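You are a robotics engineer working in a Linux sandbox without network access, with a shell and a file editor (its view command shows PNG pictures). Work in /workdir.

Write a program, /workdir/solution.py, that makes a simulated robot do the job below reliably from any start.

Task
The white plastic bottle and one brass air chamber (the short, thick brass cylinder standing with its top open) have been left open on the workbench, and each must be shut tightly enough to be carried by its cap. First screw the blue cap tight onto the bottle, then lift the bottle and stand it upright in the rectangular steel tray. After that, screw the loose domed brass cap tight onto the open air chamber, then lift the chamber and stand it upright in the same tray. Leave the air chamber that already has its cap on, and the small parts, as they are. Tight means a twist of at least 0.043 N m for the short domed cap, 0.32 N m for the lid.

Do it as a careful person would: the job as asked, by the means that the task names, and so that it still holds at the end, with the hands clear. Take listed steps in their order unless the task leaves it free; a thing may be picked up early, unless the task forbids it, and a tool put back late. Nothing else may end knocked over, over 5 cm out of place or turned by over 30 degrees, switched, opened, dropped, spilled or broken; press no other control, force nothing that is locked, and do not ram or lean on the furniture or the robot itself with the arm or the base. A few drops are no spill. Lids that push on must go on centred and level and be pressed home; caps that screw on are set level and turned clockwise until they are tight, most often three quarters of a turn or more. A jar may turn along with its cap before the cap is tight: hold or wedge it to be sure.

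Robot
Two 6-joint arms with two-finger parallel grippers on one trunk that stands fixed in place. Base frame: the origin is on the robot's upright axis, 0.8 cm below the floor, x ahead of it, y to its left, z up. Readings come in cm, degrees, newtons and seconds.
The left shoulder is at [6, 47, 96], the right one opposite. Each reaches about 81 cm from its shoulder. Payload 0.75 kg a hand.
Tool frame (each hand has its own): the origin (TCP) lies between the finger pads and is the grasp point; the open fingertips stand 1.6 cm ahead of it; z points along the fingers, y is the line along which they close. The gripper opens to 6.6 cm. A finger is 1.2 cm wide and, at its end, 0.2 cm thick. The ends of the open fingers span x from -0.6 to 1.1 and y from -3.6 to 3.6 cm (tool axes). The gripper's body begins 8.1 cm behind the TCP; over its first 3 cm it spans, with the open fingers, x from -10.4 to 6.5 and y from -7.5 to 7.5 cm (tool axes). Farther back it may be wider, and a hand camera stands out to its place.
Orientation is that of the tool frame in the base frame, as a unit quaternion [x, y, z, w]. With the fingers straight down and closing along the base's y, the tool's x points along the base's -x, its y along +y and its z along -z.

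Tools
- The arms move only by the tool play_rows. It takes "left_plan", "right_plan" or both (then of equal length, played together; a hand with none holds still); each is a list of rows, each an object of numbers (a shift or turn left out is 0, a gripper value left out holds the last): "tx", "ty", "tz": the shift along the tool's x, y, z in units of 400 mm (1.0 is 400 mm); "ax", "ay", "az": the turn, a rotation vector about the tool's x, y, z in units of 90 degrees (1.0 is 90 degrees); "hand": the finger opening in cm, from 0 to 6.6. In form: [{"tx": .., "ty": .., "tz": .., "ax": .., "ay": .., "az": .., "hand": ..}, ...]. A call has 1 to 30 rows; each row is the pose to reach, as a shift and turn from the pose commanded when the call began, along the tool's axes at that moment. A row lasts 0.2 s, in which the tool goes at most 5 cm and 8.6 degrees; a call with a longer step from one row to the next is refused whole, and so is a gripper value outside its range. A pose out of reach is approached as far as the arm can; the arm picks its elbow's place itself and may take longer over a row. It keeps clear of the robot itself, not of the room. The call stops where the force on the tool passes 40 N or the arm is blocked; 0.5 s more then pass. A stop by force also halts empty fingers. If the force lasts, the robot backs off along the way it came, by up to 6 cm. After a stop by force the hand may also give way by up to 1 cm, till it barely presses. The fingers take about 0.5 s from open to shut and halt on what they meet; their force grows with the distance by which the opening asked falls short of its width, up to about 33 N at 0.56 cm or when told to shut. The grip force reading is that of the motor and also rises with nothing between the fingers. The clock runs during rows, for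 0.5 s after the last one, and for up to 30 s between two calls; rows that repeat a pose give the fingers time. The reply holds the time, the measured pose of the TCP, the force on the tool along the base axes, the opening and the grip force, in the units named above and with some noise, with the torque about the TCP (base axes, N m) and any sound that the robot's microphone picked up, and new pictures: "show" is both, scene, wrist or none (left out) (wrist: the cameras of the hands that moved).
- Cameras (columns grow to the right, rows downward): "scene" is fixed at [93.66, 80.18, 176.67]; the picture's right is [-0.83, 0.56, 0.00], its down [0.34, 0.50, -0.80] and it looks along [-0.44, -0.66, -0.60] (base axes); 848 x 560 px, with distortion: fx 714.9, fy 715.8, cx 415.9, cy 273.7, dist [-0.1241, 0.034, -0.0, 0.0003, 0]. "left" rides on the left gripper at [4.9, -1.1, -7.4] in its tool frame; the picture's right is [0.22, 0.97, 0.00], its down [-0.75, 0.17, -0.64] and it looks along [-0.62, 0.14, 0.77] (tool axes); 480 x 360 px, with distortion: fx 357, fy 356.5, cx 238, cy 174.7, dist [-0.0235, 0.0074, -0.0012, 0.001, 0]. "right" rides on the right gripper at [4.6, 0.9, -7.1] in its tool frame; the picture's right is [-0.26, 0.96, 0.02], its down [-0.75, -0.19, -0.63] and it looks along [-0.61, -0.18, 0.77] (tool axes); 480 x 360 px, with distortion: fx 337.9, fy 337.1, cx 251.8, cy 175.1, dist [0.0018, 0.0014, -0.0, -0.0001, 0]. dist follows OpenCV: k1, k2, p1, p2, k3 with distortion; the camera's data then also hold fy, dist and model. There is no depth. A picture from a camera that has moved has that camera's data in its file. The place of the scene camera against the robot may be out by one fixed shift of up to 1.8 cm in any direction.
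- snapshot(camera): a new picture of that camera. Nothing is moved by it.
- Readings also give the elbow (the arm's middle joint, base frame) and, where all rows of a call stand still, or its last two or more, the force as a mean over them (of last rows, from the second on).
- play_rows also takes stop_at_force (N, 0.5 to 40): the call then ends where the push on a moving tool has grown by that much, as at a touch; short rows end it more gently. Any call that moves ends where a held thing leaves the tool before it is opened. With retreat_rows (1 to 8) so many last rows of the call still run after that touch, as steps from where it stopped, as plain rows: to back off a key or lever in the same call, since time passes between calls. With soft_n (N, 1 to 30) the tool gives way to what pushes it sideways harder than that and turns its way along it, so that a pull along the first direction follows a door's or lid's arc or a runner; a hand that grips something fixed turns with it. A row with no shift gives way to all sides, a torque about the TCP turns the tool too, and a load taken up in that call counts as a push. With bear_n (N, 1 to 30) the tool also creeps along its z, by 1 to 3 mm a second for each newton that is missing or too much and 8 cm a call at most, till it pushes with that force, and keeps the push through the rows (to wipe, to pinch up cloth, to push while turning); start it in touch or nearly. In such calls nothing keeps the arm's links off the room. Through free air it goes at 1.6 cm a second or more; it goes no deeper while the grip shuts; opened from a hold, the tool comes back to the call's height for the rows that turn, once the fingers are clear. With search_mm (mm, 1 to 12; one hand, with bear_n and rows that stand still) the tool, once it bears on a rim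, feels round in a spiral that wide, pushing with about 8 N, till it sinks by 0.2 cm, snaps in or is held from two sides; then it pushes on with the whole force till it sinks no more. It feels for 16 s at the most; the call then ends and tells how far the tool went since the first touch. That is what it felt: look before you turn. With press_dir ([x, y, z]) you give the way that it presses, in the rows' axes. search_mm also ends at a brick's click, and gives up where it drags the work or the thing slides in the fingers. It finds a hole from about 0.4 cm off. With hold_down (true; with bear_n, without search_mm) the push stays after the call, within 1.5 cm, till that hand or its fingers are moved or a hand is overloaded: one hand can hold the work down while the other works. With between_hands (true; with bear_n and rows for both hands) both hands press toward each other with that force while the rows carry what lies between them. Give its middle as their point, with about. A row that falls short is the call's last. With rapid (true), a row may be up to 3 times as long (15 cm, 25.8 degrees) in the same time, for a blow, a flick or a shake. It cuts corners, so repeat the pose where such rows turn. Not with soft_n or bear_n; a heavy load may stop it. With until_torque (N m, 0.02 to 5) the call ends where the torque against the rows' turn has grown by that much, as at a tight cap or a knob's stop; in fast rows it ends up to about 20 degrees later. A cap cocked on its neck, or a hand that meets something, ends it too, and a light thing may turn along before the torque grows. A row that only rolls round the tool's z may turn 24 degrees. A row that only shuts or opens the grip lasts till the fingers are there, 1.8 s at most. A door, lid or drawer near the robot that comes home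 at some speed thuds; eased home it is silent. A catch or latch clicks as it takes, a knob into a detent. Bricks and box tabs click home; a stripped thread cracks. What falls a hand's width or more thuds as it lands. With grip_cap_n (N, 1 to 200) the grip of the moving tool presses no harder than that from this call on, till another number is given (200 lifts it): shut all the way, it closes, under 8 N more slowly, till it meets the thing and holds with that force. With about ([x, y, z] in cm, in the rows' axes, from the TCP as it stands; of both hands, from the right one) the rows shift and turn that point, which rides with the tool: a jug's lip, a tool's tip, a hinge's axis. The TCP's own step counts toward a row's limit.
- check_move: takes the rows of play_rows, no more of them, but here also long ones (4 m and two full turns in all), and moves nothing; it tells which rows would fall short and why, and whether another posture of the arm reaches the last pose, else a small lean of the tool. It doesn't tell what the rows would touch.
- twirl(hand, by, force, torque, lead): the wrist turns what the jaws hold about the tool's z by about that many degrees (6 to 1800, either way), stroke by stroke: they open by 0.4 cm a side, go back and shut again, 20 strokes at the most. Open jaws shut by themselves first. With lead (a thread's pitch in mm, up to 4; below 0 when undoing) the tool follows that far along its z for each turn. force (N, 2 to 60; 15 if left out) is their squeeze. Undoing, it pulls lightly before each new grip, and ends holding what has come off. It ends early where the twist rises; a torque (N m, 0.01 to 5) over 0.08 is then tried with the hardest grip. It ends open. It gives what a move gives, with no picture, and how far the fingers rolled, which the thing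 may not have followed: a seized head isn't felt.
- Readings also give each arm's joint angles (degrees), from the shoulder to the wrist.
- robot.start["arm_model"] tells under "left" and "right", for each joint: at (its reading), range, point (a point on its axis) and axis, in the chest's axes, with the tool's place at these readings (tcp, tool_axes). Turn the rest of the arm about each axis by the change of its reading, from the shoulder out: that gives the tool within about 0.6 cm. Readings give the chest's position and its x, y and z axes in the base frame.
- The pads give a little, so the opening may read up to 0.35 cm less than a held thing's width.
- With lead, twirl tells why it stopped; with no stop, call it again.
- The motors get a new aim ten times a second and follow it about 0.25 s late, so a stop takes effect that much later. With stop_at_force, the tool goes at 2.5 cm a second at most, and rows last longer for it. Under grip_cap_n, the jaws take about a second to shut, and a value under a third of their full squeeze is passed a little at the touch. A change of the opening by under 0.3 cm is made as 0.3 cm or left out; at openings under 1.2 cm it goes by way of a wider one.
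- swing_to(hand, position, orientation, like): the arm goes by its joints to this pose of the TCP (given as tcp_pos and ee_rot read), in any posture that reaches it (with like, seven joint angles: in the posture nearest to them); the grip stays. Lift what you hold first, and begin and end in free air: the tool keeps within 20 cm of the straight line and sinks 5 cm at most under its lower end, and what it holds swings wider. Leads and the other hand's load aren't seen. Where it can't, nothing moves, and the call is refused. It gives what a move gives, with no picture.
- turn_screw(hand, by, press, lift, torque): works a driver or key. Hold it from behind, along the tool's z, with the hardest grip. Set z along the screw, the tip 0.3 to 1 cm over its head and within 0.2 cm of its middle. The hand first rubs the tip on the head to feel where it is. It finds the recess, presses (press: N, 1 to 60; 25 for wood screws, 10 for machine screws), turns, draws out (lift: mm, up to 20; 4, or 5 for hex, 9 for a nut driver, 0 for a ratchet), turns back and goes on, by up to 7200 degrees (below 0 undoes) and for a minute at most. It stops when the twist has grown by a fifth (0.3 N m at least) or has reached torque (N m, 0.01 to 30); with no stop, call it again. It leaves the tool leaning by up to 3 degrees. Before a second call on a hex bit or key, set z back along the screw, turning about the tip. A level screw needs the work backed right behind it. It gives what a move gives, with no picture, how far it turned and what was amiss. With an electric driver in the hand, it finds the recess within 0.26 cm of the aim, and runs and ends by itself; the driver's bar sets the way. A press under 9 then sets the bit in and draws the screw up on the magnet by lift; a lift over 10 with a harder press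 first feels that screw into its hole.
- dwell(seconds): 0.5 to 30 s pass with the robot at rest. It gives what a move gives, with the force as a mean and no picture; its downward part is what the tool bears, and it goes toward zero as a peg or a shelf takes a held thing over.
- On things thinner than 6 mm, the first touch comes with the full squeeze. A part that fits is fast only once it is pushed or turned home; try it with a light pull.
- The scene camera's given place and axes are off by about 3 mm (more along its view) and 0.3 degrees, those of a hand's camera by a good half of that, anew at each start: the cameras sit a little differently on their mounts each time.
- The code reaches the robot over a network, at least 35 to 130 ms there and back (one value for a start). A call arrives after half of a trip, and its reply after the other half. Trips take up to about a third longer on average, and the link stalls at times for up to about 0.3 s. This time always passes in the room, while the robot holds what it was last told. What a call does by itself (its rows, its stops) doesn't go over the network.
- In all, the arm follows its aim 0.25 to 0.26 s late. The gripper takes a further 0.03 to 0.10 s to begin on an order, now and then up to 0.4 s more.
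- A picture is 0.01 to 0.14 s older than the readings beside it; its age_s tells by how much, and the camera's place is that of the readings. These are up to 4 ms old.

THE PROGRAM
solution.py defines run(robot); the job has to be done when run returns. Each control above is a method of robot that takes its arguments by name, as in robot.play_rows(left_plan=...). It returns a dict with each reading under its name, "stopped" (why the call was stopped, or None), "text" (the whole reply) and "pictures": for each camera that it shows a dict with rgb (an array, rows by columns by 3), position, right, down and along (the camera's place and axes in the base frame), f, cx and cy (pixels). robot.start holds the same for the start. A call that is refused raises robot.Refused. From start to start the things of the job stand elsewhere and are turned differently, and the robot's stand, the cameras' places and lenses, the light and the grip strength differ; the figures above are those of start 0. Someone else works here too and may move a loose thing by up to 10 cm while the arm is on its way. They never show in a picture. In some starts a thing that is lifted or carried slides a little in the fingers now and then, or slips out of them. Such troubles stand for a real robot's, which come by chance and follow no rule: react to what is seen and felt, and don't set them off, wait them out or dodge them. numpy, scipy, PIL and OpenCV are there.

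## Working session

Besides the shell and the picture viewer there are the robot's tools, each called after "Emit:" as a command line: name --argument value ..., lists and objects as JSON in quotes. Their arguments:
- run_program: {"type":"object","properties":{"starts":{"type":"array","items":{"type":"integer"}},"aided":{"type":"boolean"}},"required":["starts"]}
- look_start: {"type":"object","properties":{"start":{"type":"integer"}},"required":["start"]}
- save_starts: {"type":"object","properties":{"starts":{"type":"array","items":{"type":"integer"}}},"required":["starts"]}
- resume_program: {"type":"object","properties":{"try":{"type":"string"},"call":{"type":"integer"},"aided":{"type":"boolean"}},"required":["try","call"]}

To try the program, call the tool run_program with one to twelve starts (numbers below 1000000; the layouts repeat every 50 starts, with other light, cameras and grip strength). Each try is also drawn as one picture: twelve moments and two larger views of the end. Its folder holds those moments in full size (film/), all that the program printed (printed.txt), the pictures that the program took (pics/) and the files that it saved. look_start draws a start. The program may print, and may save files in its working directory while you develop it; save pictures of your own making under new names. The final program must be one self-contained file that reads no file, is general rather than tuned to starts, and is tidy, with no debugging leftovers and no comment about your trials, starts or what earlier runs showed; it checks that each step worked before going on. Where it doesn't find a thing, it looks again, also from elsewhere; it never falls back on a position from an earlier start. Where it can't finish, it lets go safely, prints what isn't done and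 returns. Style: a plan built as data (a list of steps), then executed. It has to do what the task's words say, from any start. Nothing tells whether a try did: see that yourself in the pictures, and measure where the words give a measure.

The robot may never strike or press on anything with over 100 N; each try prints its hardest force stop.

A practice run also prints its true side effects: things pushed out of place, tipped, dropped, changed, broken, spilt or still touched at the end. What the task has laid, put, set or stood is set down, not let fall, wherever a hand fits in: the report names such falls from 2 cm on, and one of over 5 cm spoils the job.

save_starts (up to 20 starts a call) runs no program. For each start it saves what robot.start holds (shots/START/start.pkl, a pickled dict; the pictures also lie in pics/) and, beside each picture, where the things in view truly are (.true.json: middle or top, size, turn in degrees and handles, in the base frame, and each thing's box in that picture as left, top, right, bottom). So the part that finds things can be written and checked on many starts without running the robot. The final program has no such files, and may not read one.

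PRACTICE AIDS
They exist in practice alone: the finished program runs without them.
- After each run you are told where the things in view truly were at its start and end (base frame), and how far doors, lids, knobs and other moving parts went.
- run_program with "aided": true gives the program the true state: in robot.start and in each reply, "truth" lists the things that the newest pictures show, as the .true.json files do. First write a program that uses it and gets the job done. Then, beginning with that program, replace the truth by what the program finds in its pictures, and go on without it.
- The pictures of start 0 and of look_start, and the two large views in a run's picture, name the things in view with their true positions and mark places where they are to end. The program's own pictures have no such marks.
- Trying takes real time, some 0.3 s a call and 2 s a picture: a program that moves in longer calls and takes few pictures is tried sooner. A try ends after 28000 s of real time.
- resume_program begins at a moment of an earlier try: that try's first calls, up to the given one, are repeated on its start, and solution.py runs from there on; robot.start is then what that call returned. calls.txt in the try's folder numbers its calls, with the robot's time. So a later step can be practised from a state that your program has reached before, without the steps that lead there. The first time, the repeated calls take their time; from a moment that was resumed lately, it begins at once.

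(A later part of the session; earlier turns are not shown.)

```bash
cd /workdir && ls && wc -l src/*.py dev.py
```

```text
dev.py
dev_old.py
e1.py
e2.py
e3.py
e4.py
e5.py
e6.py
e7.py
e8.py
explib.py
o1
offl.py
pics
runs
shots
solution.py
src
start0
t_bench.py
t_cal.py
t_cal2.py
t_chk.py
t_cov.py
t_det.py
t_finger.py
t_fit.py
t_prof.py
t_servo.py
t_sift.py
t_sl.py
tool_kin.py
tool_mont.py
tool_pnp.py
tool_truth.py
v
   20 src/10_head.py
  144 src/20_geometry.py
   93 src/30_camera.py
  110 src/40_calib.py
  121 src/50_shapes.py
  112 src/55_find.py
  162 src/60_arm.py
  192 src/70_cell.py
  305 src/80_job.py
   91 src/90_plan.py
   56 dev.py
 1406 total
```

```bash
cd /workdir && cat src/10_head.py src/20_geometry.py src/30_camera.py src/40_calib.py
```

```text
"""Cap the bottle and the air chamber, and stand both in the steel tray.

Lengths are in cm, angles in degrees, forces in N; poses are 4 x 4 matrices in the base frame.
"""
import copy
import functools
import itertools
from typing import NamedTuple

import cv2
import numpy as np
from scipy import ndimage
from scipy.spatial.distance import cdist
from scipy.spatial.transform import Rotation


class Failed(Exception):
    """A step did not work; the text says what was seen or felt."""


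# ---------------------------------------------------------------- geometry

UP = np.array([0.0, 0.0, 1.0])


def unit(vector):
    return vector / np.maximum(np.linalg.norm(vector, axis=-1, keepdims=True), 1e-9)


def shift(x=0.0, y=0.0, z=0.0):
    pose = np.eye(4)
    pose[:3, 3] = x, y, z
    return pose


def turn(x=0.0, y=0.0, z=0.0):
    pose = np.eye(4)
    pose[:3, :3] = cv2.Rodrigues(np.radians(np.array([x, y, z], float)))[0]
    return pose


def screw(vector):
    """The pose made of a shift vector[:3] and a rotation vector vector[3:]."""
    return shift(*vector[:3]) @ turn(*vector[3:])


def unscrew(pose):
    return np.r_[pose[:3, 3], Rotation.from_matrix(pose[:3, :3]).as_rotvec(degrees=True)]


def inverse(pose):
    return np.linalg.inv(pose)


def carry(pose, points):
    return np.asarray(points) @ pose[:3, :3].T + pose[:3, 3]


def hand_pose(position, heading, lean=0.0):
    """Fingers down, leaning by `lean` toward `heading`, which is also where the camera looks."""
    return shift(*position) @ turn(z=heading) @ turn(y=180.0 - lean)


def bearing(vector):
    return np.degrees(np.arctan2(vector[1], vector[0]))


def wrap(angle):
    return (angle + 180.0) % 360.0 - 180.0


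def angle_between(a, b):
    return np.degrees(np.arccos(np.clip(unit(a) @ unit(b), -1.0, 1.0)))


def robust_fit(residuals, start, spread, scale, rounds=3, centre=0.0):
    """Gauss-Newton with a Cauchy loss of width `scale` and a Gaussian prior on the unknowns."""
    x, spread = np.array(start, float), np.asarray(spread, float)
    for _ in range(rounds):
        r = residuals(x) / scale
        slopes = np.stack([(residuals(x + 1e-3 * d) / scale - r) / 1e-3 for d in np.diag(spread)], 1)
        weighted = slopes.T / (1.0 + r * r)
        x -= spread * np.linalg.solve(weighted @ slopes + np.eye(len(x)), weighted @ r + (x - centre) / spread)
    return x


class Chain:
    """One arm's six joints: waist, shoulder, elbow, forearm roll, wrist pitch and wrist roll."""

    USED = [0, 1, 3, 4, 5, 6]

    def __init__(self, model, chest):
        points = np.array(model["point"] + [model["tcp"]])
        self.shoulder = points[1] + chest
        self.upper, self.fore, self.hand = np.linalg.norm(np.diff(points[[1, 3, 5, 7]], axis=0), axis=1)
        self.crook = angle_between(points[5] - points[3], points[3] - points[1]) - model["at"][3]
        mirror = np.sign(model["axis"][0][2])
        self.signs = np.array([mirror, 1, 1, mirror, 1, mirror])
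        self.low, self.high = np.array(model["range"])[self.USED].T

    def from_reading(self, angles):
        return np.array(angles)[self.USED] * self.signs

    def to_reading(self, joints):
        return np.insert(joints * self.signs, 2, 0.0).tolist()

    def links(self, q):
        """Frames at the shoulder, the elbow, the wrist and the tool."""
        shoulder = shift(*self.shoulder) @ turn(z=q[0]) @ turn(y=q[1])
        elbow = shoulder @ turn(y=-self.crook) @ shift(z=self.upper) @ turn(y=q[2] + self.crook)
        wrist = elbow @ shift(z=self.fore) @ turn(z=q[3]) @ turn(y=q[4])
        return shoulder, elbow, wrist, wrist @ turn(z=q[5]) @ shift(z=self.hand)

    def forward(self, q):
        return self.links(q)[3]

    def axes(self, q):
        """Each joint's axis and a point on it."""
        shoulder, elbow, wrist, _ = (frame[:3].T for frame in self.links(q))
        return (np.array([UP, shoulder[1], elbow[1], elbow[2], wrist[1], wrist[2]]),
                np.array([shoulder[3], shoulder[3], elbow[3], wrist[3], wrist[3], wrist[3]]))

    def solve(self, pose, margin=0.0):
        """Elbow-up joint angles for a tool pose, or None where it is out of reach."""
        wrist = pose[:3, 3] - self.hand * pose[:3, 2] - self.shoulder
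        span = np.linalg.norm(wrist)
        if not 12.0 < span < self.upper + self.fore - margin:
            return None
        elbow = np.arccos((span ** 2 - self.upper ** 2 - self.fore ** 2) / (2 * self.upper * self.fore))
        lift = (np.arctan2(np.hypot(*wrist[:2]), wrist[2])
                - np.arctan2(self.fore * np.sin(elbow), self.upper + self.fore * np.cos(elbow)))
        waist, lift, elbow = bearing(wrist), np.degrees(lift) + self.crook, np.degrees(elbow) - self.crook
        rest = turn(y=-lift - elbow) @ turn(z=-waist) @ pose
        twist = wrap(2 * bearing(rest[:3, 2])) / 2
        rest = turn(z=-twist) @ rest
        pitch = bearing(rest[[2, 0], 2])
        q = np.array([waist, lift, elbow, twist, pitch, bearing((turn(y=-pitch) @ rest)[:3, 0])])
        return q if np.all((q > self.low + 2 * margin) & (q < self.high - 2 * margin)) else None

    def is_swing(self, start, end):
        """Whether a move passes near the straight wrist, where it has to be made by the joints."""
        return start[4] * end[4] < 0 or min(abs(start[4]), abs(end[4])) < 8

    def line(self, start, end, shares):
        """Joint angles at these shares of a move; the tool goes straight unless the move is a swing."""
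        first, last = self.forward(start)[:3, 3], self.forward(end)[:3, 3]
        for share in shares:
            q = start + share * (end - start)
            pose = self.forward(q)
            pose[:3, 3] = first + share * (last - first)
            straight = None if self.is_swing(start, end) else self.solve(pose)
            yield q if straight is None else straight

    def carried(self, q, position):
        """Joint angles with the tool taken, as it leans, to a position, or as far toward it as the arm reaches."""
        pose, outward = self.forward(q), (position - self.shoulder) * [1, 1, 0]
        pose = turn(z=bearing(outward) - bearing(pose[:3, 3] - self.shoulder)) @ pose
        for short in range(0, 30, 2):
            pose[:3, 3] = position - short * unit(outward)
            if (found := self.solve(pose, 1.0)) is not None:
                return found
        return q


# ---------------------------------------------------------------- pictures

FULL_OPEN = 6.6
# A finger in the tool frame, y counted from its pad: its three visible edges, and a hull round it.
FINGER_EDGES = np.array([[(0.904, 0.097, 1.594), (1.618, 1.542, -1.856)],
                         [(0.65, -0.05, 1.448), (0.18, -0.055, 1.439)],
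                         [(-0.043, -0.05, 1.392), (-1.576, 0.367, -2.924)]])
FINGER_HULL = np.array([(0.92, 0.1, 1.62), (0.92, -0.05, 1.55), (-0.1, -0.06, 1.45),
                        (2.0, 2.3, -3.7), (-2.9, 0.72, -6.6), (-2.5, 2.8, -6.0), (0.0, 3.0, -5.5)])
FINGER_MIDDLE = np.array([0.0, -0.06, 0.0])


def finger_points(points, opening):
    """The points of one finger, placed on both fingers."""
    return np.array([(points + [0, opening / 2, 0]) * [1, side, 1] + FINGER_MIDDLE for side in (1, -1)])


def camera_pose(picture):
    pose = shift(*picture["position"])
    pose[:3, :3] = Rotation.from_matrix(np.column_stack([picture[k] for k in ("right", "down", "along")])).as_matrix()
    return pose


def sample(image, pixels, method=cv2.INTER_LINEAR):
    return cv2.remap(image, np.clip(pixels, -99, 9999).astype(np.float32), None, method)


class View:
    """A hand camera's picture, with the place that the camera truly had."""

    def __init__(self, arm, picture):
        self.arm, self.joints, self.opening = arm, arm.joints(), arm.opening()
        self.read = camera_pose(picture) @ inverse(arm.mount)
        self.lens = np.array([[picture["f"], 0, picture["cx"]],
                              [0, picture.get("fy", picture["f"]), picture["cy"]], [0, 0, 1]])
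        self.distortion = np.array(picture.get("dist", np.zeros(5)), float)
        self.rgb = np.asarray(picture["rgb"])
        self.set_image(self.rgb)
        self.place()
        self.mask_fingers()

    def set_image(self, rgb):
        self.smooth = cv2.GaussianBlur(rgb.astype(np.float32), (0, 0), 0.8)
        self.slopes = [cv2.Sobel(self.smooth, -1, *order, scale=0.125) for order in ((1, 0), (0, 1))]
        self.edge_maps = None

    def place(self, play=np.eye(4)):
        self.tool = self.arm.correction(self.joints) @ self.read @ play
        self.pose = self.tool @ screw(self.arm.mount_error) @ self.arm.mount

    def mask_fingers(self):
        self.clear = np.zeros(self.rgb.shape[:2], np.uint8)
        self.clear[3:-3, 3:-3] = 1
        for finger in finger_points(FINGER_HULL, self.opening):
            self.cover(self.clear, carry(self.tool, finger), 5)

    def cover(self, mask, points, border):
        """Blank out the convex hull of these points in a mask."""
        hull = cv2.convexHull(np.clip(self.project(points), -9999, 9999).round().astype(np.int32))
        cv2.fillConvexPoly(mask, hull, 0)
        cv2.polylines(mask, [hull], True, 0, 2 * border)

    def project(self, points):
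        local = (points - self.pose[:3, 3]) @ self.pose[:3, :3]
        depth = np.maximum(local[..., 2], 1e-3)
        x, y = local[..., 0] / depth, local[..., 1] / depth
        k1, k2, p1, p2 = self.distortion[:4]
        r2 = np.minimum(x * x + y * y, 1.0)
        gain = 1 + k1 * r2 + k2 * r2 * r2 + 2 * np.clip(p1 * y + p2 * x, -0.01, 0.01)
        return np.stack([self.lens[0, 0] * (x * gain + p2 * r2) + self.lens[0, 2],
                         self.lens[1, 1] * (y * gain + p1 * r2) + self.lens[1, 2]], -1)

    def rays(self, pixels):
        """Unit vectors through these pixels, in the camera's axes."""
        flat = cv2.undistortPoints(np.reshape(pixels, (-1, 1, 2)).astype(float), self.lens, self.distortion)[:, 0]
        return unit(np.c_[flat, np.ones(len(flat))])

    def seek_edges(self, pixels, normals, polarity, reach):
        """The best edge along each normal, and its strength. Polarity 1: brighter outside, 0: either way."""
        steps = np.arange(-np.ceil(reach) - 0.5, np.ceil(reach) + 0.6, 0.5)
        probes = pixels[:, None] + normals[:, None] * steps[:, None]
        gx, gy = (sample(slope, probes, cv2.INTER_CUBIC) for slope in self.slopes)
        nx, ny = normals.T[:, :, None, None]
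        across, along = gx * nx + gy * ny, gx * ny - gy * nx
        strength = np.sqrt((across ** 2).mean(2)) - 0.7 * np.sqrt((along ** 2).mean(2))
        strength = np.where(across.mean(2) * np.reshape(polarity, (-1, 1)) < 0, 0.0, np.maximum(strength, 0.0))
        before, middle, after = strength[:, :-2], strength[:, 1:-1], strength[:, 2:]
        peaks = middle * (middle >= before) * (middle >= after)
        best = np.arange(len(pixels)), (np.sqrt(peaks) * np.exp(-0.5 * (steps[1:-1] / reach) ** 2)).argmax(1)
        fine = 0.25 * (after - before)[best] / np.maximum((2 * middle - before - after)[best], 1e-6)
        return pixels + normals * (steps[1:-1][best[1]] + np.clip(fine, -0.25, 0.25))[:, None], peaks[best]


# ---------------------------------------------------------------- calibration of the arms from their own pictures

OFFSET_SPREAD = [1.0, 0.6, 0.6, 3.0, 2.0, 2.5]
SAG_SPREAD = [0.2, 0.3, 0.5, 0.5]
MOUNT_SPREAD = [0.17, 0.15, 0.2, 0.18, 0.18, 0.18]
PLAY_SPREAD = [0.05, 0.05, 0.05, 0.12, 0.12, 0.12]


def fit_mount(arm, views):
    """Find how the camera sits on its bracket from the open fingers' edges; returns their residuals."""
    view = copy.copy(views[0])
    view.set_image(np.median([v.rgb for v in views], axis=0))
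    ends = finger_points(FINGER_EDGES, FULL_OPEN).reshape(6, 2, 3)
    points = np.linspace(ends[:, 0], ends[:, 1], 10, axis=1)[:, 1:-1]

    def pixels():
        view.place()
        return view.project(carry(view.tool, points))

    def misses(mount_error=None):
        if mount_error is not None:
            arm.mount_error = mount_error
        return ((pixels().reshape(-1, 2) - edges) * normals).sum(1) * (strength > 1.5)

    for reach in (28, 14, 6, 3):
        lines = pixels()
        outward = unit(lines[:, -1] - lines[:, 0])[:, ::-1] * [1, -1] * np.array([1, -1, -1, -1, 1, 1])[:, None]
        normals = np.repeat(outward, lines.shape[1], axis=0)
        edges, strength = view.seek_edges(lines.reshape(-1, 2), normals, 1, reach)
        arm.mount_error = robust_fit(misses, arm.mount_error, MOUNT_SPREAD, reach / 3, rounds=5)
    for each in views:
        each.place()
        each.mask_fingers()
    return misses


def match_features(views, per_pair=90):
    """Features seen twice: the two views' numbers and the two rays."""
    sift = cv2.SIFT_create(1200, contrastThreshold=0.006, sigma=1.8, enable_precise_upscale=True)
    found = {}
    for i, view in enumerate(views):
        keys, marks = sift.detectAndCompute(cv2.cvtColor(view.rgb, cv2.COLOR_RGB2GRAY),
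                                            cv2.erode(view.clear, np.ones((9, 9))))
        if len(keys) > 10:
            found[i] = view.rays([k.pt for k in keys]), np.sqrt(marks / marks.sum(1, keepdims=True))
    matches = []
    for i, j in itertools.combinations(found, 2):
        distance = np.sqrt(np.maximum(2 - 2 * found[i][1] @ found[j][1].T, 1e-9))
        partner, nearest = distance.argmin(1), np.partition(distance, 1, axis=1)
        ratio = np.where(distance.argmin(0)[partner] == np.arange(len(partner)), nearest[:, 0] / nearest[:, 1], 1)
        matches += [(i, j, found[i][0][k], found[j][0][partner[k]])
                    for k in ratio.argsort()[:per_pair] if ratio[k] < 0.75]
    if len(matches) < 100:
        raise Failed("the hand cameras show too little to calibrate the arms")
    return [np.array(column) for column in zip(*matches)]


def triangulate(views, matches):
    """For each match: by how many pixels the rays miss, where they meet, and pixels per cm of height."""
    first, second, a, b = matches
    poses = np.array([view.pose for view in views])
    a, b = np.einsum("nij,nj->ni", poses[first, :3, :3], a), np.einsum("nij,nj->ni", poses[second, :3, :3], b)
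    base = poses[second, :3, 3] - poses[first, :3, 3]
    na, nb, normal = np.cross(base, a), np.cross(base, b), np.cross(a, b)
    focal, parallax = views[0].lens[0, 0], np.linalg.norm(normal, axis=1) + 1e-6
    miss = focal * (na * b).sum(1) / np.sqrt((na ** 2 + nb ** 2).sum(1) + 1e-9)
    depth = (nb * normal).sum(1) / parallax ** 2
    return miss, poses[first, :3, 3] + a * depth[:, None], focal * parallax / np.maximum(depth, 5.0) * (depth > 5)


def lowest_layer(heights, thickness=0.3):
    """The height of the lowest dense layer of points."""
    heights = np.sort(heights)
    counts = np.searchsorted(heights, heights + thickness) - np.arange(len(heights))
    lowest = heights[np.argmax(counts > 0.45 * counts.max())]
    first = np.argmax(counts * (heights < lowest + 1.3 * thickness))
    return float(np.median(heights[first:first + counts[first]]))


def calibrate(arms, views):
    """Fit joint offsets, sag and camera mounts so that all pictures agree; returns the bench's height."""
    finger_misses = [fit_mount(arm, [v for v in views if v.arm is arm]) for arm in arms]
    matches = match_features(views)
    spread = (OFFSET_SPREAD + SAG_SPREAD + MOUNT_SPREAD) * len(arms) + [1000.0]
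    level = len(spread) - 1
    x, on_bench = np.zeros(len(spread)), 0.0

    def misses(x):
        for arm, part in zip(arms, x[:level].reshape(len(arms), -1)):
            arm.offsets, arm.sag, arm.mount_error = np.split(part, [6, 10])
        for view, play in itertools.zip_longest(views, x[level + 1:].reshape(-1, 6), fillvalue=np.zeros(6)):
            view.place(screw(play))
        miss, points, _ = triangulate(views, matches)
        return np.concatenate([miss, (points[:, 2] - x[level]) * on_bench] + [each() for each in finger_misses])

    for scale in (20, 8, 3, 1.2):
        x = robust_fit(misses, x, spread, scale)
    good = np.abs(misses(x)[:len(matches[0])]) < 4
    matches = [column[good] for column in matches]
    spread, x = spread + PLAY_SPREAD * len(views), np.r_[x, np.zeros(6 * len(views))]
    for band in (0.0, 0.35, 0.2):
        miss, points, sharpness = triangulate(views, matches)
        x[level] = lowest_layer(points[(np.abs(miss) < 1.5) & (sharpness > 2), 2])
        on_bench = 0.5 * sharpness * (np.abs(points[:, 2] - x[level]) < band)
        x = robust_fit(misses, x, spread, 0.6, rounds=2)
    if np.sum(np.abs(misses(x)[:len(matches[0])]) < 1) < 100:
        raise Failed("the hand cameras' pictures do not agree with each other")
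    return x[level]
```

```bash
cd /workdir && cat src/50_shapes.py src/55_find.py
```

```text
# ---------------------------------------------------------------- the things' shapes, and fitting them to pictures

ROUND = np.linspace(0, 2 * np.pi, 48, endpoint=False) + 0.01


def ring(radius, height, half=(0.0, 0.0)):
    """A level circle; with `half`, a rectangle of these half sides with round corners."""
    out = np.c_[np.cos(ROUND), np.sin(ROUND)]
    return np.c_[radius * out + np.sign(out) * half, np.full(len(out), height)]


class Shape:
    """A thing standing on its foot: convex parts as (radius, height) profiles, and rims with their polarity."""

    def __init__(self, name, profiles, rims=(), half=(0.0, 0.0)):
        self.name, self.profiles, self.half = name, profiles, np.array(half)
        self.parts = [np.concatenate([ring(r, h, half) for r, h in profile]) for profile in profiles]
        self.rims = [(ring(r, h, half), polarity) for r, h, polarity in rims]
        self.radius, self.height = np.concatenate(profiles).max(0)
        rings = np.concatenate(self.parts).reshape(-1, len(ROUND), 3)
        surface = np.linspace(rings, np.roll(rings, 1, axis=1), 16).reshape(-1, 3)
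        self.cloud = surface[np.unique(np.round(surface / 1.2), axis=0, return_index=True)[1]]

    def gap(self, pose, points):
        """How far points lie outside the shape's footprint."""
        return np.linalg.norm(np.maximum(np.abs(carry(inverse(pose), points)[..., :2]) - self.half, 0), axis=-1) - self.radius


BOTTLE = Shape("bottle", [[(2.8, 0), (3.1, 0.25), (3.2, 0.7), (3.2, 11.0), (3.0, 12.1), (1.4, 14.6)],
                          [(1.6, 14.9), (1.6, 15.15)], [(1.35, 15.15), (1.35, 16.8)]], [(1.2, 16.8, 1)])
LID = Shape("blue cap", [[(1.6, 0), (1.6, 1.5), (1.52, 1.6)]], [(1.52, 1.6, -1)])
CHAMBER = Shape("air chamber", [[(1.58, 0), (1.58, 0.3)], [(1.5, 0.4), (1.5, 4.2)]], [(1.5, 4.2, -1), (1.25, 4.2, 1)])
DOME = Shape("domed cap", [[(1.18, 0), (1.18, 0.65)],
                           [(1.35, 0.65), (1.35, 3.1), (1.26, 3.5), (1.0, 3.77), (0.45, 3.96)]])
TRAY = Shape("tray", [[(0.7, 0), (1.4, 2.2)]], [(1.35, 2.2, 0)], half=(7.1, 4.35))
SHUT_BOTTLE = Shape("capped bottle", BOTTLE.profiles[:2] + [np.add(LID.profiles[0], (0, 15.6))], [(1.52, 17.2, -1)])
SHUT_CHAMBER = Shape("capped air chamber", CHAMBER.profiles + [np.add(DOME.profiles[1], (0, 3.6))])


def trace(view, pose, points, spacing=3.0):
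    """Points spaced along the outline of a convex part, with its outward normals in the picture."""
    pixels = view.project(carry(pose, points))
    loop = cv2.convexHull(pixels.astype(np.float32), returnPoints=False)[:, 0]
    loop = np.r_[loop, loop[0]]
    sides = np.diff(pixels[loop], axis=0)
    along = np.r_[0, np.cumsum(np.linalg.norm(sides, axis=1))]
    stations = np.linspace(0, along[-1], int(np.clip(along[-1] / spacing, 16, 150)), endpoint=False)
    outline = np.stack([np.interp(stations, along, column) for column in points[loop].T], 1)
    return outline, unit(sides[np.searchsorted(along[1:-1], stations)])[:, ::-1] * [1, -1]


def hidden_by(view, solid, pixels, border):
    """Which of these pixels lie within the picture of a convex solid."""
    corners = cv2.convexHull(view.project(solid).astype(np.float32))[:, 0]
    outward = unit(np.roll(corners, -1, axis=0) - corners)[:, ::-1] * [1, -1]
    return (pixels @ outward.T - (corners * outward).sum(1)).max(1) < border


def outline(shape, pose, view, mask):
    """The shape's edges that face the camera and lie in the mask: points, normals in the picture, polarities."""
    eye, pieces, nearer = carry(inverse(pose), view.pose[:3, 3]), [], []
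    rims = [(rim, polarity, False) for rim, polarity in shape.rims if eye[2] > rim[0, 2] + 1]
    parts = [(part, 0, True) for part in sorted(shape.parts, key=lambda part: abs(part[:, 2].mean() - eye[2]))]
    for points, polarity, solid in rims + parts:
        edge, normals = trace(view, pose, points)
        pixels = view.project(carry(pose, edge))
        seen = np.ones(len(edge), bool) if mask is None else sample(mask, pixels[None], cv2.INTER_NEAREST)[0] > 0
        for part in nearer:
            seen &= ~hidden_by(view, part, pixels, 1.5)
        pieces.append((edge[seen], normals[seen], np.full(seen.sum(), polarity)))
        if solid:
            nearer.append(carry(pose, points))
    return [np.concatenate(column) for column in zip(*pieces)]


def unobstructed(view, point, others):
    """The view's mask without the other things that are nearer than this point."""
    mask, eye = view.clear.copy(), view.pose[:3, 3]
    for shape, pose in others:
        if np.linalg.norm(carry(pose, shape.height / 2 * UP) - eye) < np.linalg.norm(point - eye):
            for part in shape.parts:
                view.cover(mask, carry(pose, part), 3)
    return mask


def find_edges(shape, pose, view, mask, doubt):
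    """Seek the shape's edges within `doubt` cm of where they should be: points, normals, edges, strengths."""
    points, normals, polarity = outline(shape, pose, view, mask)
    if len(points) < 8:
        return None
    reach = np.clip(doubt * view.lens[0, 0] / np.linalg.norm(carry(pose, points.mean(0)) - view.pose[:3, 3]), 2.5, 25)
    return view, points, normals, *view.seek_edges(view.project(carry(pose, points)), normals, polarity, reach), reach


def edge_misses(pose, view, points, normals, edges):
    return ((view.project(carry(pose, points)) - edges) * normals).sum(1)


def fit_shape(shape, guess, views, spread, doubts=(0.6, 0.3, 0.15, 0.0), others=()):
    """Fit a shape to the pictures' edges. Returns its pose and the share of its outline that lies on an edge."""
    middle = shift(z=shape.height / 2)

    def posed(x):
        return guess @ middle @ screw(x) @ inverse(middle)

    def misses(x):
        pose = posed(x)
        return np.concatenate([edge_misses(pose, *seen) * np.minimum(strength / 2.5, 1) / reach
                               for *seen, strength, reach in found])

    x, masks = np.zeros(6), [unobstructed(view, (guess @ middle)[:3, 3], others) for view in views]
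    for doubt in doubts:
        found = [each for seen in zip(views, masks) if (each := find_edges(shape, posed(x), *seen, doubt))]
        if not found:
            return guess, 0.0
        x = robust_fit(misses, x, np.maximum(spread, 1e-4), 0.3, rounds=4)
    hits = np.concatenate([(np.abs(edge_misses(posed(x), *seen)) < 1.2) & (strength > 1.5)
                           for *seen, strength, _ in found])
    return posed(x), hits.sum() / (len(hits) + 10)


# ---------------------------------------------------------------- finding things on the bench

WORK_AREA = np.array([(14.0, -54.0), (74.0, 54.0)])  # corners of what the hands can reach
SLANTS = 12


def grid(low, high, step, height):
    x, y = np.meshgrid(np.arange(low[0], high[0], step), np.arange(low[1], high[1], step), indexing="ij")
    return np.dstack([x, y, np.full(x.shape, height)])


@functools.lru_cache(maxsize=20)
def edge_maps(view):
    """For each slant, a picture of how much an edge of that slant stands out from its surroundings."""
    gx, gy = view.slopes
    xx, xy, yy = (gx * gx).mean(2), (gx * gy).mean(2), (gy * gy).mean(2)
    maps = []
    for angle in np.arange(SLANTS) * np.pi / SLANTS:
        across = np.clip(xx * np.cos(angle) ** 2 + xy * np.sin(2 * angle) + yy * np.sin(angle) ** 2, 0, xx + yy)
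        edges = np.clip((np.sqrt(across) - 1.5 * np.sqrt(xx + yy - across) - 0.7) / 2.5, 0, 1).astype(np.float32)
        edges = cv2.dilate(edges * view.clear, np.ones((5, 5)))
        maps.append((cv2.blur(edges, (3, 3)) - cv2.blur(edges, (41, 41))) * view.clear)
    return np.array(maps, np.float16)


def likely_places(shape, stances, cells, views, count, tile=22):
    """Slide the shape over a grid in each stance; returns the poses where its outline meets the most edges."""
    votes, weights = np.zeros((2, len(stances)) + cells.shape[:2])
    for view in views:
        middles = view.project(cells + shape.height / 2 * stances[0][:3, 2])
        limit = np.array(view.clear.shape[::-1]) - 1
        seen = np.all((middles > -0.1 * limit) & (middles < 1.1 * limit), axis=-1)
        for i, j in itertools.product(*(range(0, size, tile) for size in seen.shape)):
            patch = np.s_[i:i + tile, j:j + tile]
            for k, stance in enumerate(stances if seen[patch].any() else []):
                points, normals, _ = outline(shape, shift(*cells[patch][seen[patch]].mean(0)) @ stance, view, None)
                chosen = np.linspace(0, len(points), 48, endpoint=False).astype(int)
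                slants = np.round(bearing(normals[chosen].T) * SLANTS / 180).astype(int) % SLANTS
                pixels = view.project(cells[patch][:, :, None] + carry(stance, points[chosen]))
                x, y = np.moveaxis(np.clip(pixels + 0.5, 0, limit).astype(int), -1, 0)
                votes[k][patch] += edge_maps(view)[slants, y, x].mean(2) * seen[patch]
                weights[k][patch] += view.clear[y, x].mean(2) * seen[patch]
    score = votes / (weights + 0.3 + 0.1 * len(views))
    best = score.max(0)
    peaks = np.argsort(-best * (best == ndimage.maximum_filter(best, 5)), axis=None)[:count]
    return [shift(*cells[i, j]) @ stances[score[:, i, j].argmax()]
            for i, j in zip(*np.unravel_index(peaks, best.shape))]


def find_nearby(shape, guess, views, others, loose=False):
    """Fit a shape close to where it should be; a `loose` one may also have slid up or down, or tilted."""
    stance = shift(*-guess[:3, 3]) @ guess
    stances = [shift(z=rise) @ stance for rise in (np.arange(-0.9, 1, 0.3) if loose else (-0.2, 0.0, 0.2))]
    cells = grid(guess[:2, 3] - 1.5, guess[:2, 3] + 1.6, 0.15, guess[2, 3])
    tilt = 4.0 if loose else 0.3
    spread = [0.3, 0.3, 0.3 if loose else 0.1, tilt, tilt, 3.0 * shape.half.any()]
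    fits = [fit_shape(shape, pose, views, spread, (0.2, 0.1, 0.0), others)
            for pose in [guess] + likely_places(shape, stances, cells, views, 3)]
    return max(fits, key=lambda fit: fit[1] - 0.05 * np.linalg.norm((fit[0] - guess)[:3, 3] * [1, 1, 2]))


def find_anywhere(shape, level, views, others):
    """The best fits of a shape standing on the bench, as (pose, support), the best first."""
    oblong = shape.half.any()
    stances = [turn(z=yaw) for yaw in (range(0, 180, 10) if oblong else [0])]
    places = likely_places(shape, stances, grid(*WORK_AREA, 1.0 if oblong else 0.4, level), views, 5)
    fits = [fit_shape(shape, pose, views, [0.7, 0.7, 0.15, 0, 0, 6 * oblong], doubts, others)
            for pose in places for doubts in ((0.5, 0.2, 0.0), (0.0, 0.0))]
    return sorted(fits, key=lambda fit: -fit[1])


class Bench:
    """The bench top: its level, its front edge, and the clutter on it apart from the given things."""

    def __init__(self, level, views, things):
        self.level = level
        cells = grid(*WORK_AREA, 0.25, level)
        texture = self.texture(cells, views)
        self.inward, self.edge = self.front_edge(cells, texture, np.array([pose[:3, 3] for _, pose in things]))
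        rough = cells[::4, ::4][ndimage.median_filter(texture, 7)[::4, ::4] > 0.055]
        for shape, pose in things:
            rough = rough[shape.gap(pose, rough) > 2.0 + 0.25 * shape.height]
        self.clutter = rough[self.depth(rough) > 2.0]

    @staticmethod
    def texture(cells, views):
        """How sharply the shade changes at each cell in most of the views."""
        layers = []
        for view in views:
            pixels = view.project(cells)
            shade = cv2.GaussianBlur(np.log(sample(view.smooth, pixels) + 15), (0, 0), 0.8)
            slope = np.sqrt(np.square(np.gradient(shade, axis=(0, 1))).sum(0).mean(2))
            layers.append(np.where(cv2.erode(sample(view.clear, pixels), np.ones((5, 5))), slope, np.nan))
        rank = (0.4 * np.isfinite(layers).sum(0, keepdims=True)).astype(int)
        return np.nan_to_num(np.take_along_axis(np.sort(layers, 0), rank, 0)[0])

    @staticmethod
    def front_edge(cells, texture, feet):
        """The innermost long straight line between the robot and the things: its normal and its offset."""
        lines = []
        for yaw in np.arange(-20, 20.1, 0.5):
            inward = turn(z=yaw)[:3, 0]
            bins = np.maximum(cells @ inward * 2, 0).astype(int).ravel()
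            strength = np.bincount(bins, np.minimum(texture, 0.1).ravel())[:int(2 * (feet @ inward).min()) + 2]
            lines.append((strength.max(), inward, np.flatnonzero(strength > 0.6 * strength.max())[-1] / 2))
        return max(lines, key=lambda line: line[0])[1:]

    def depth(self, points):
        """How far points lie behind the front edge."""
        return points @ self.inward - self.edge
```

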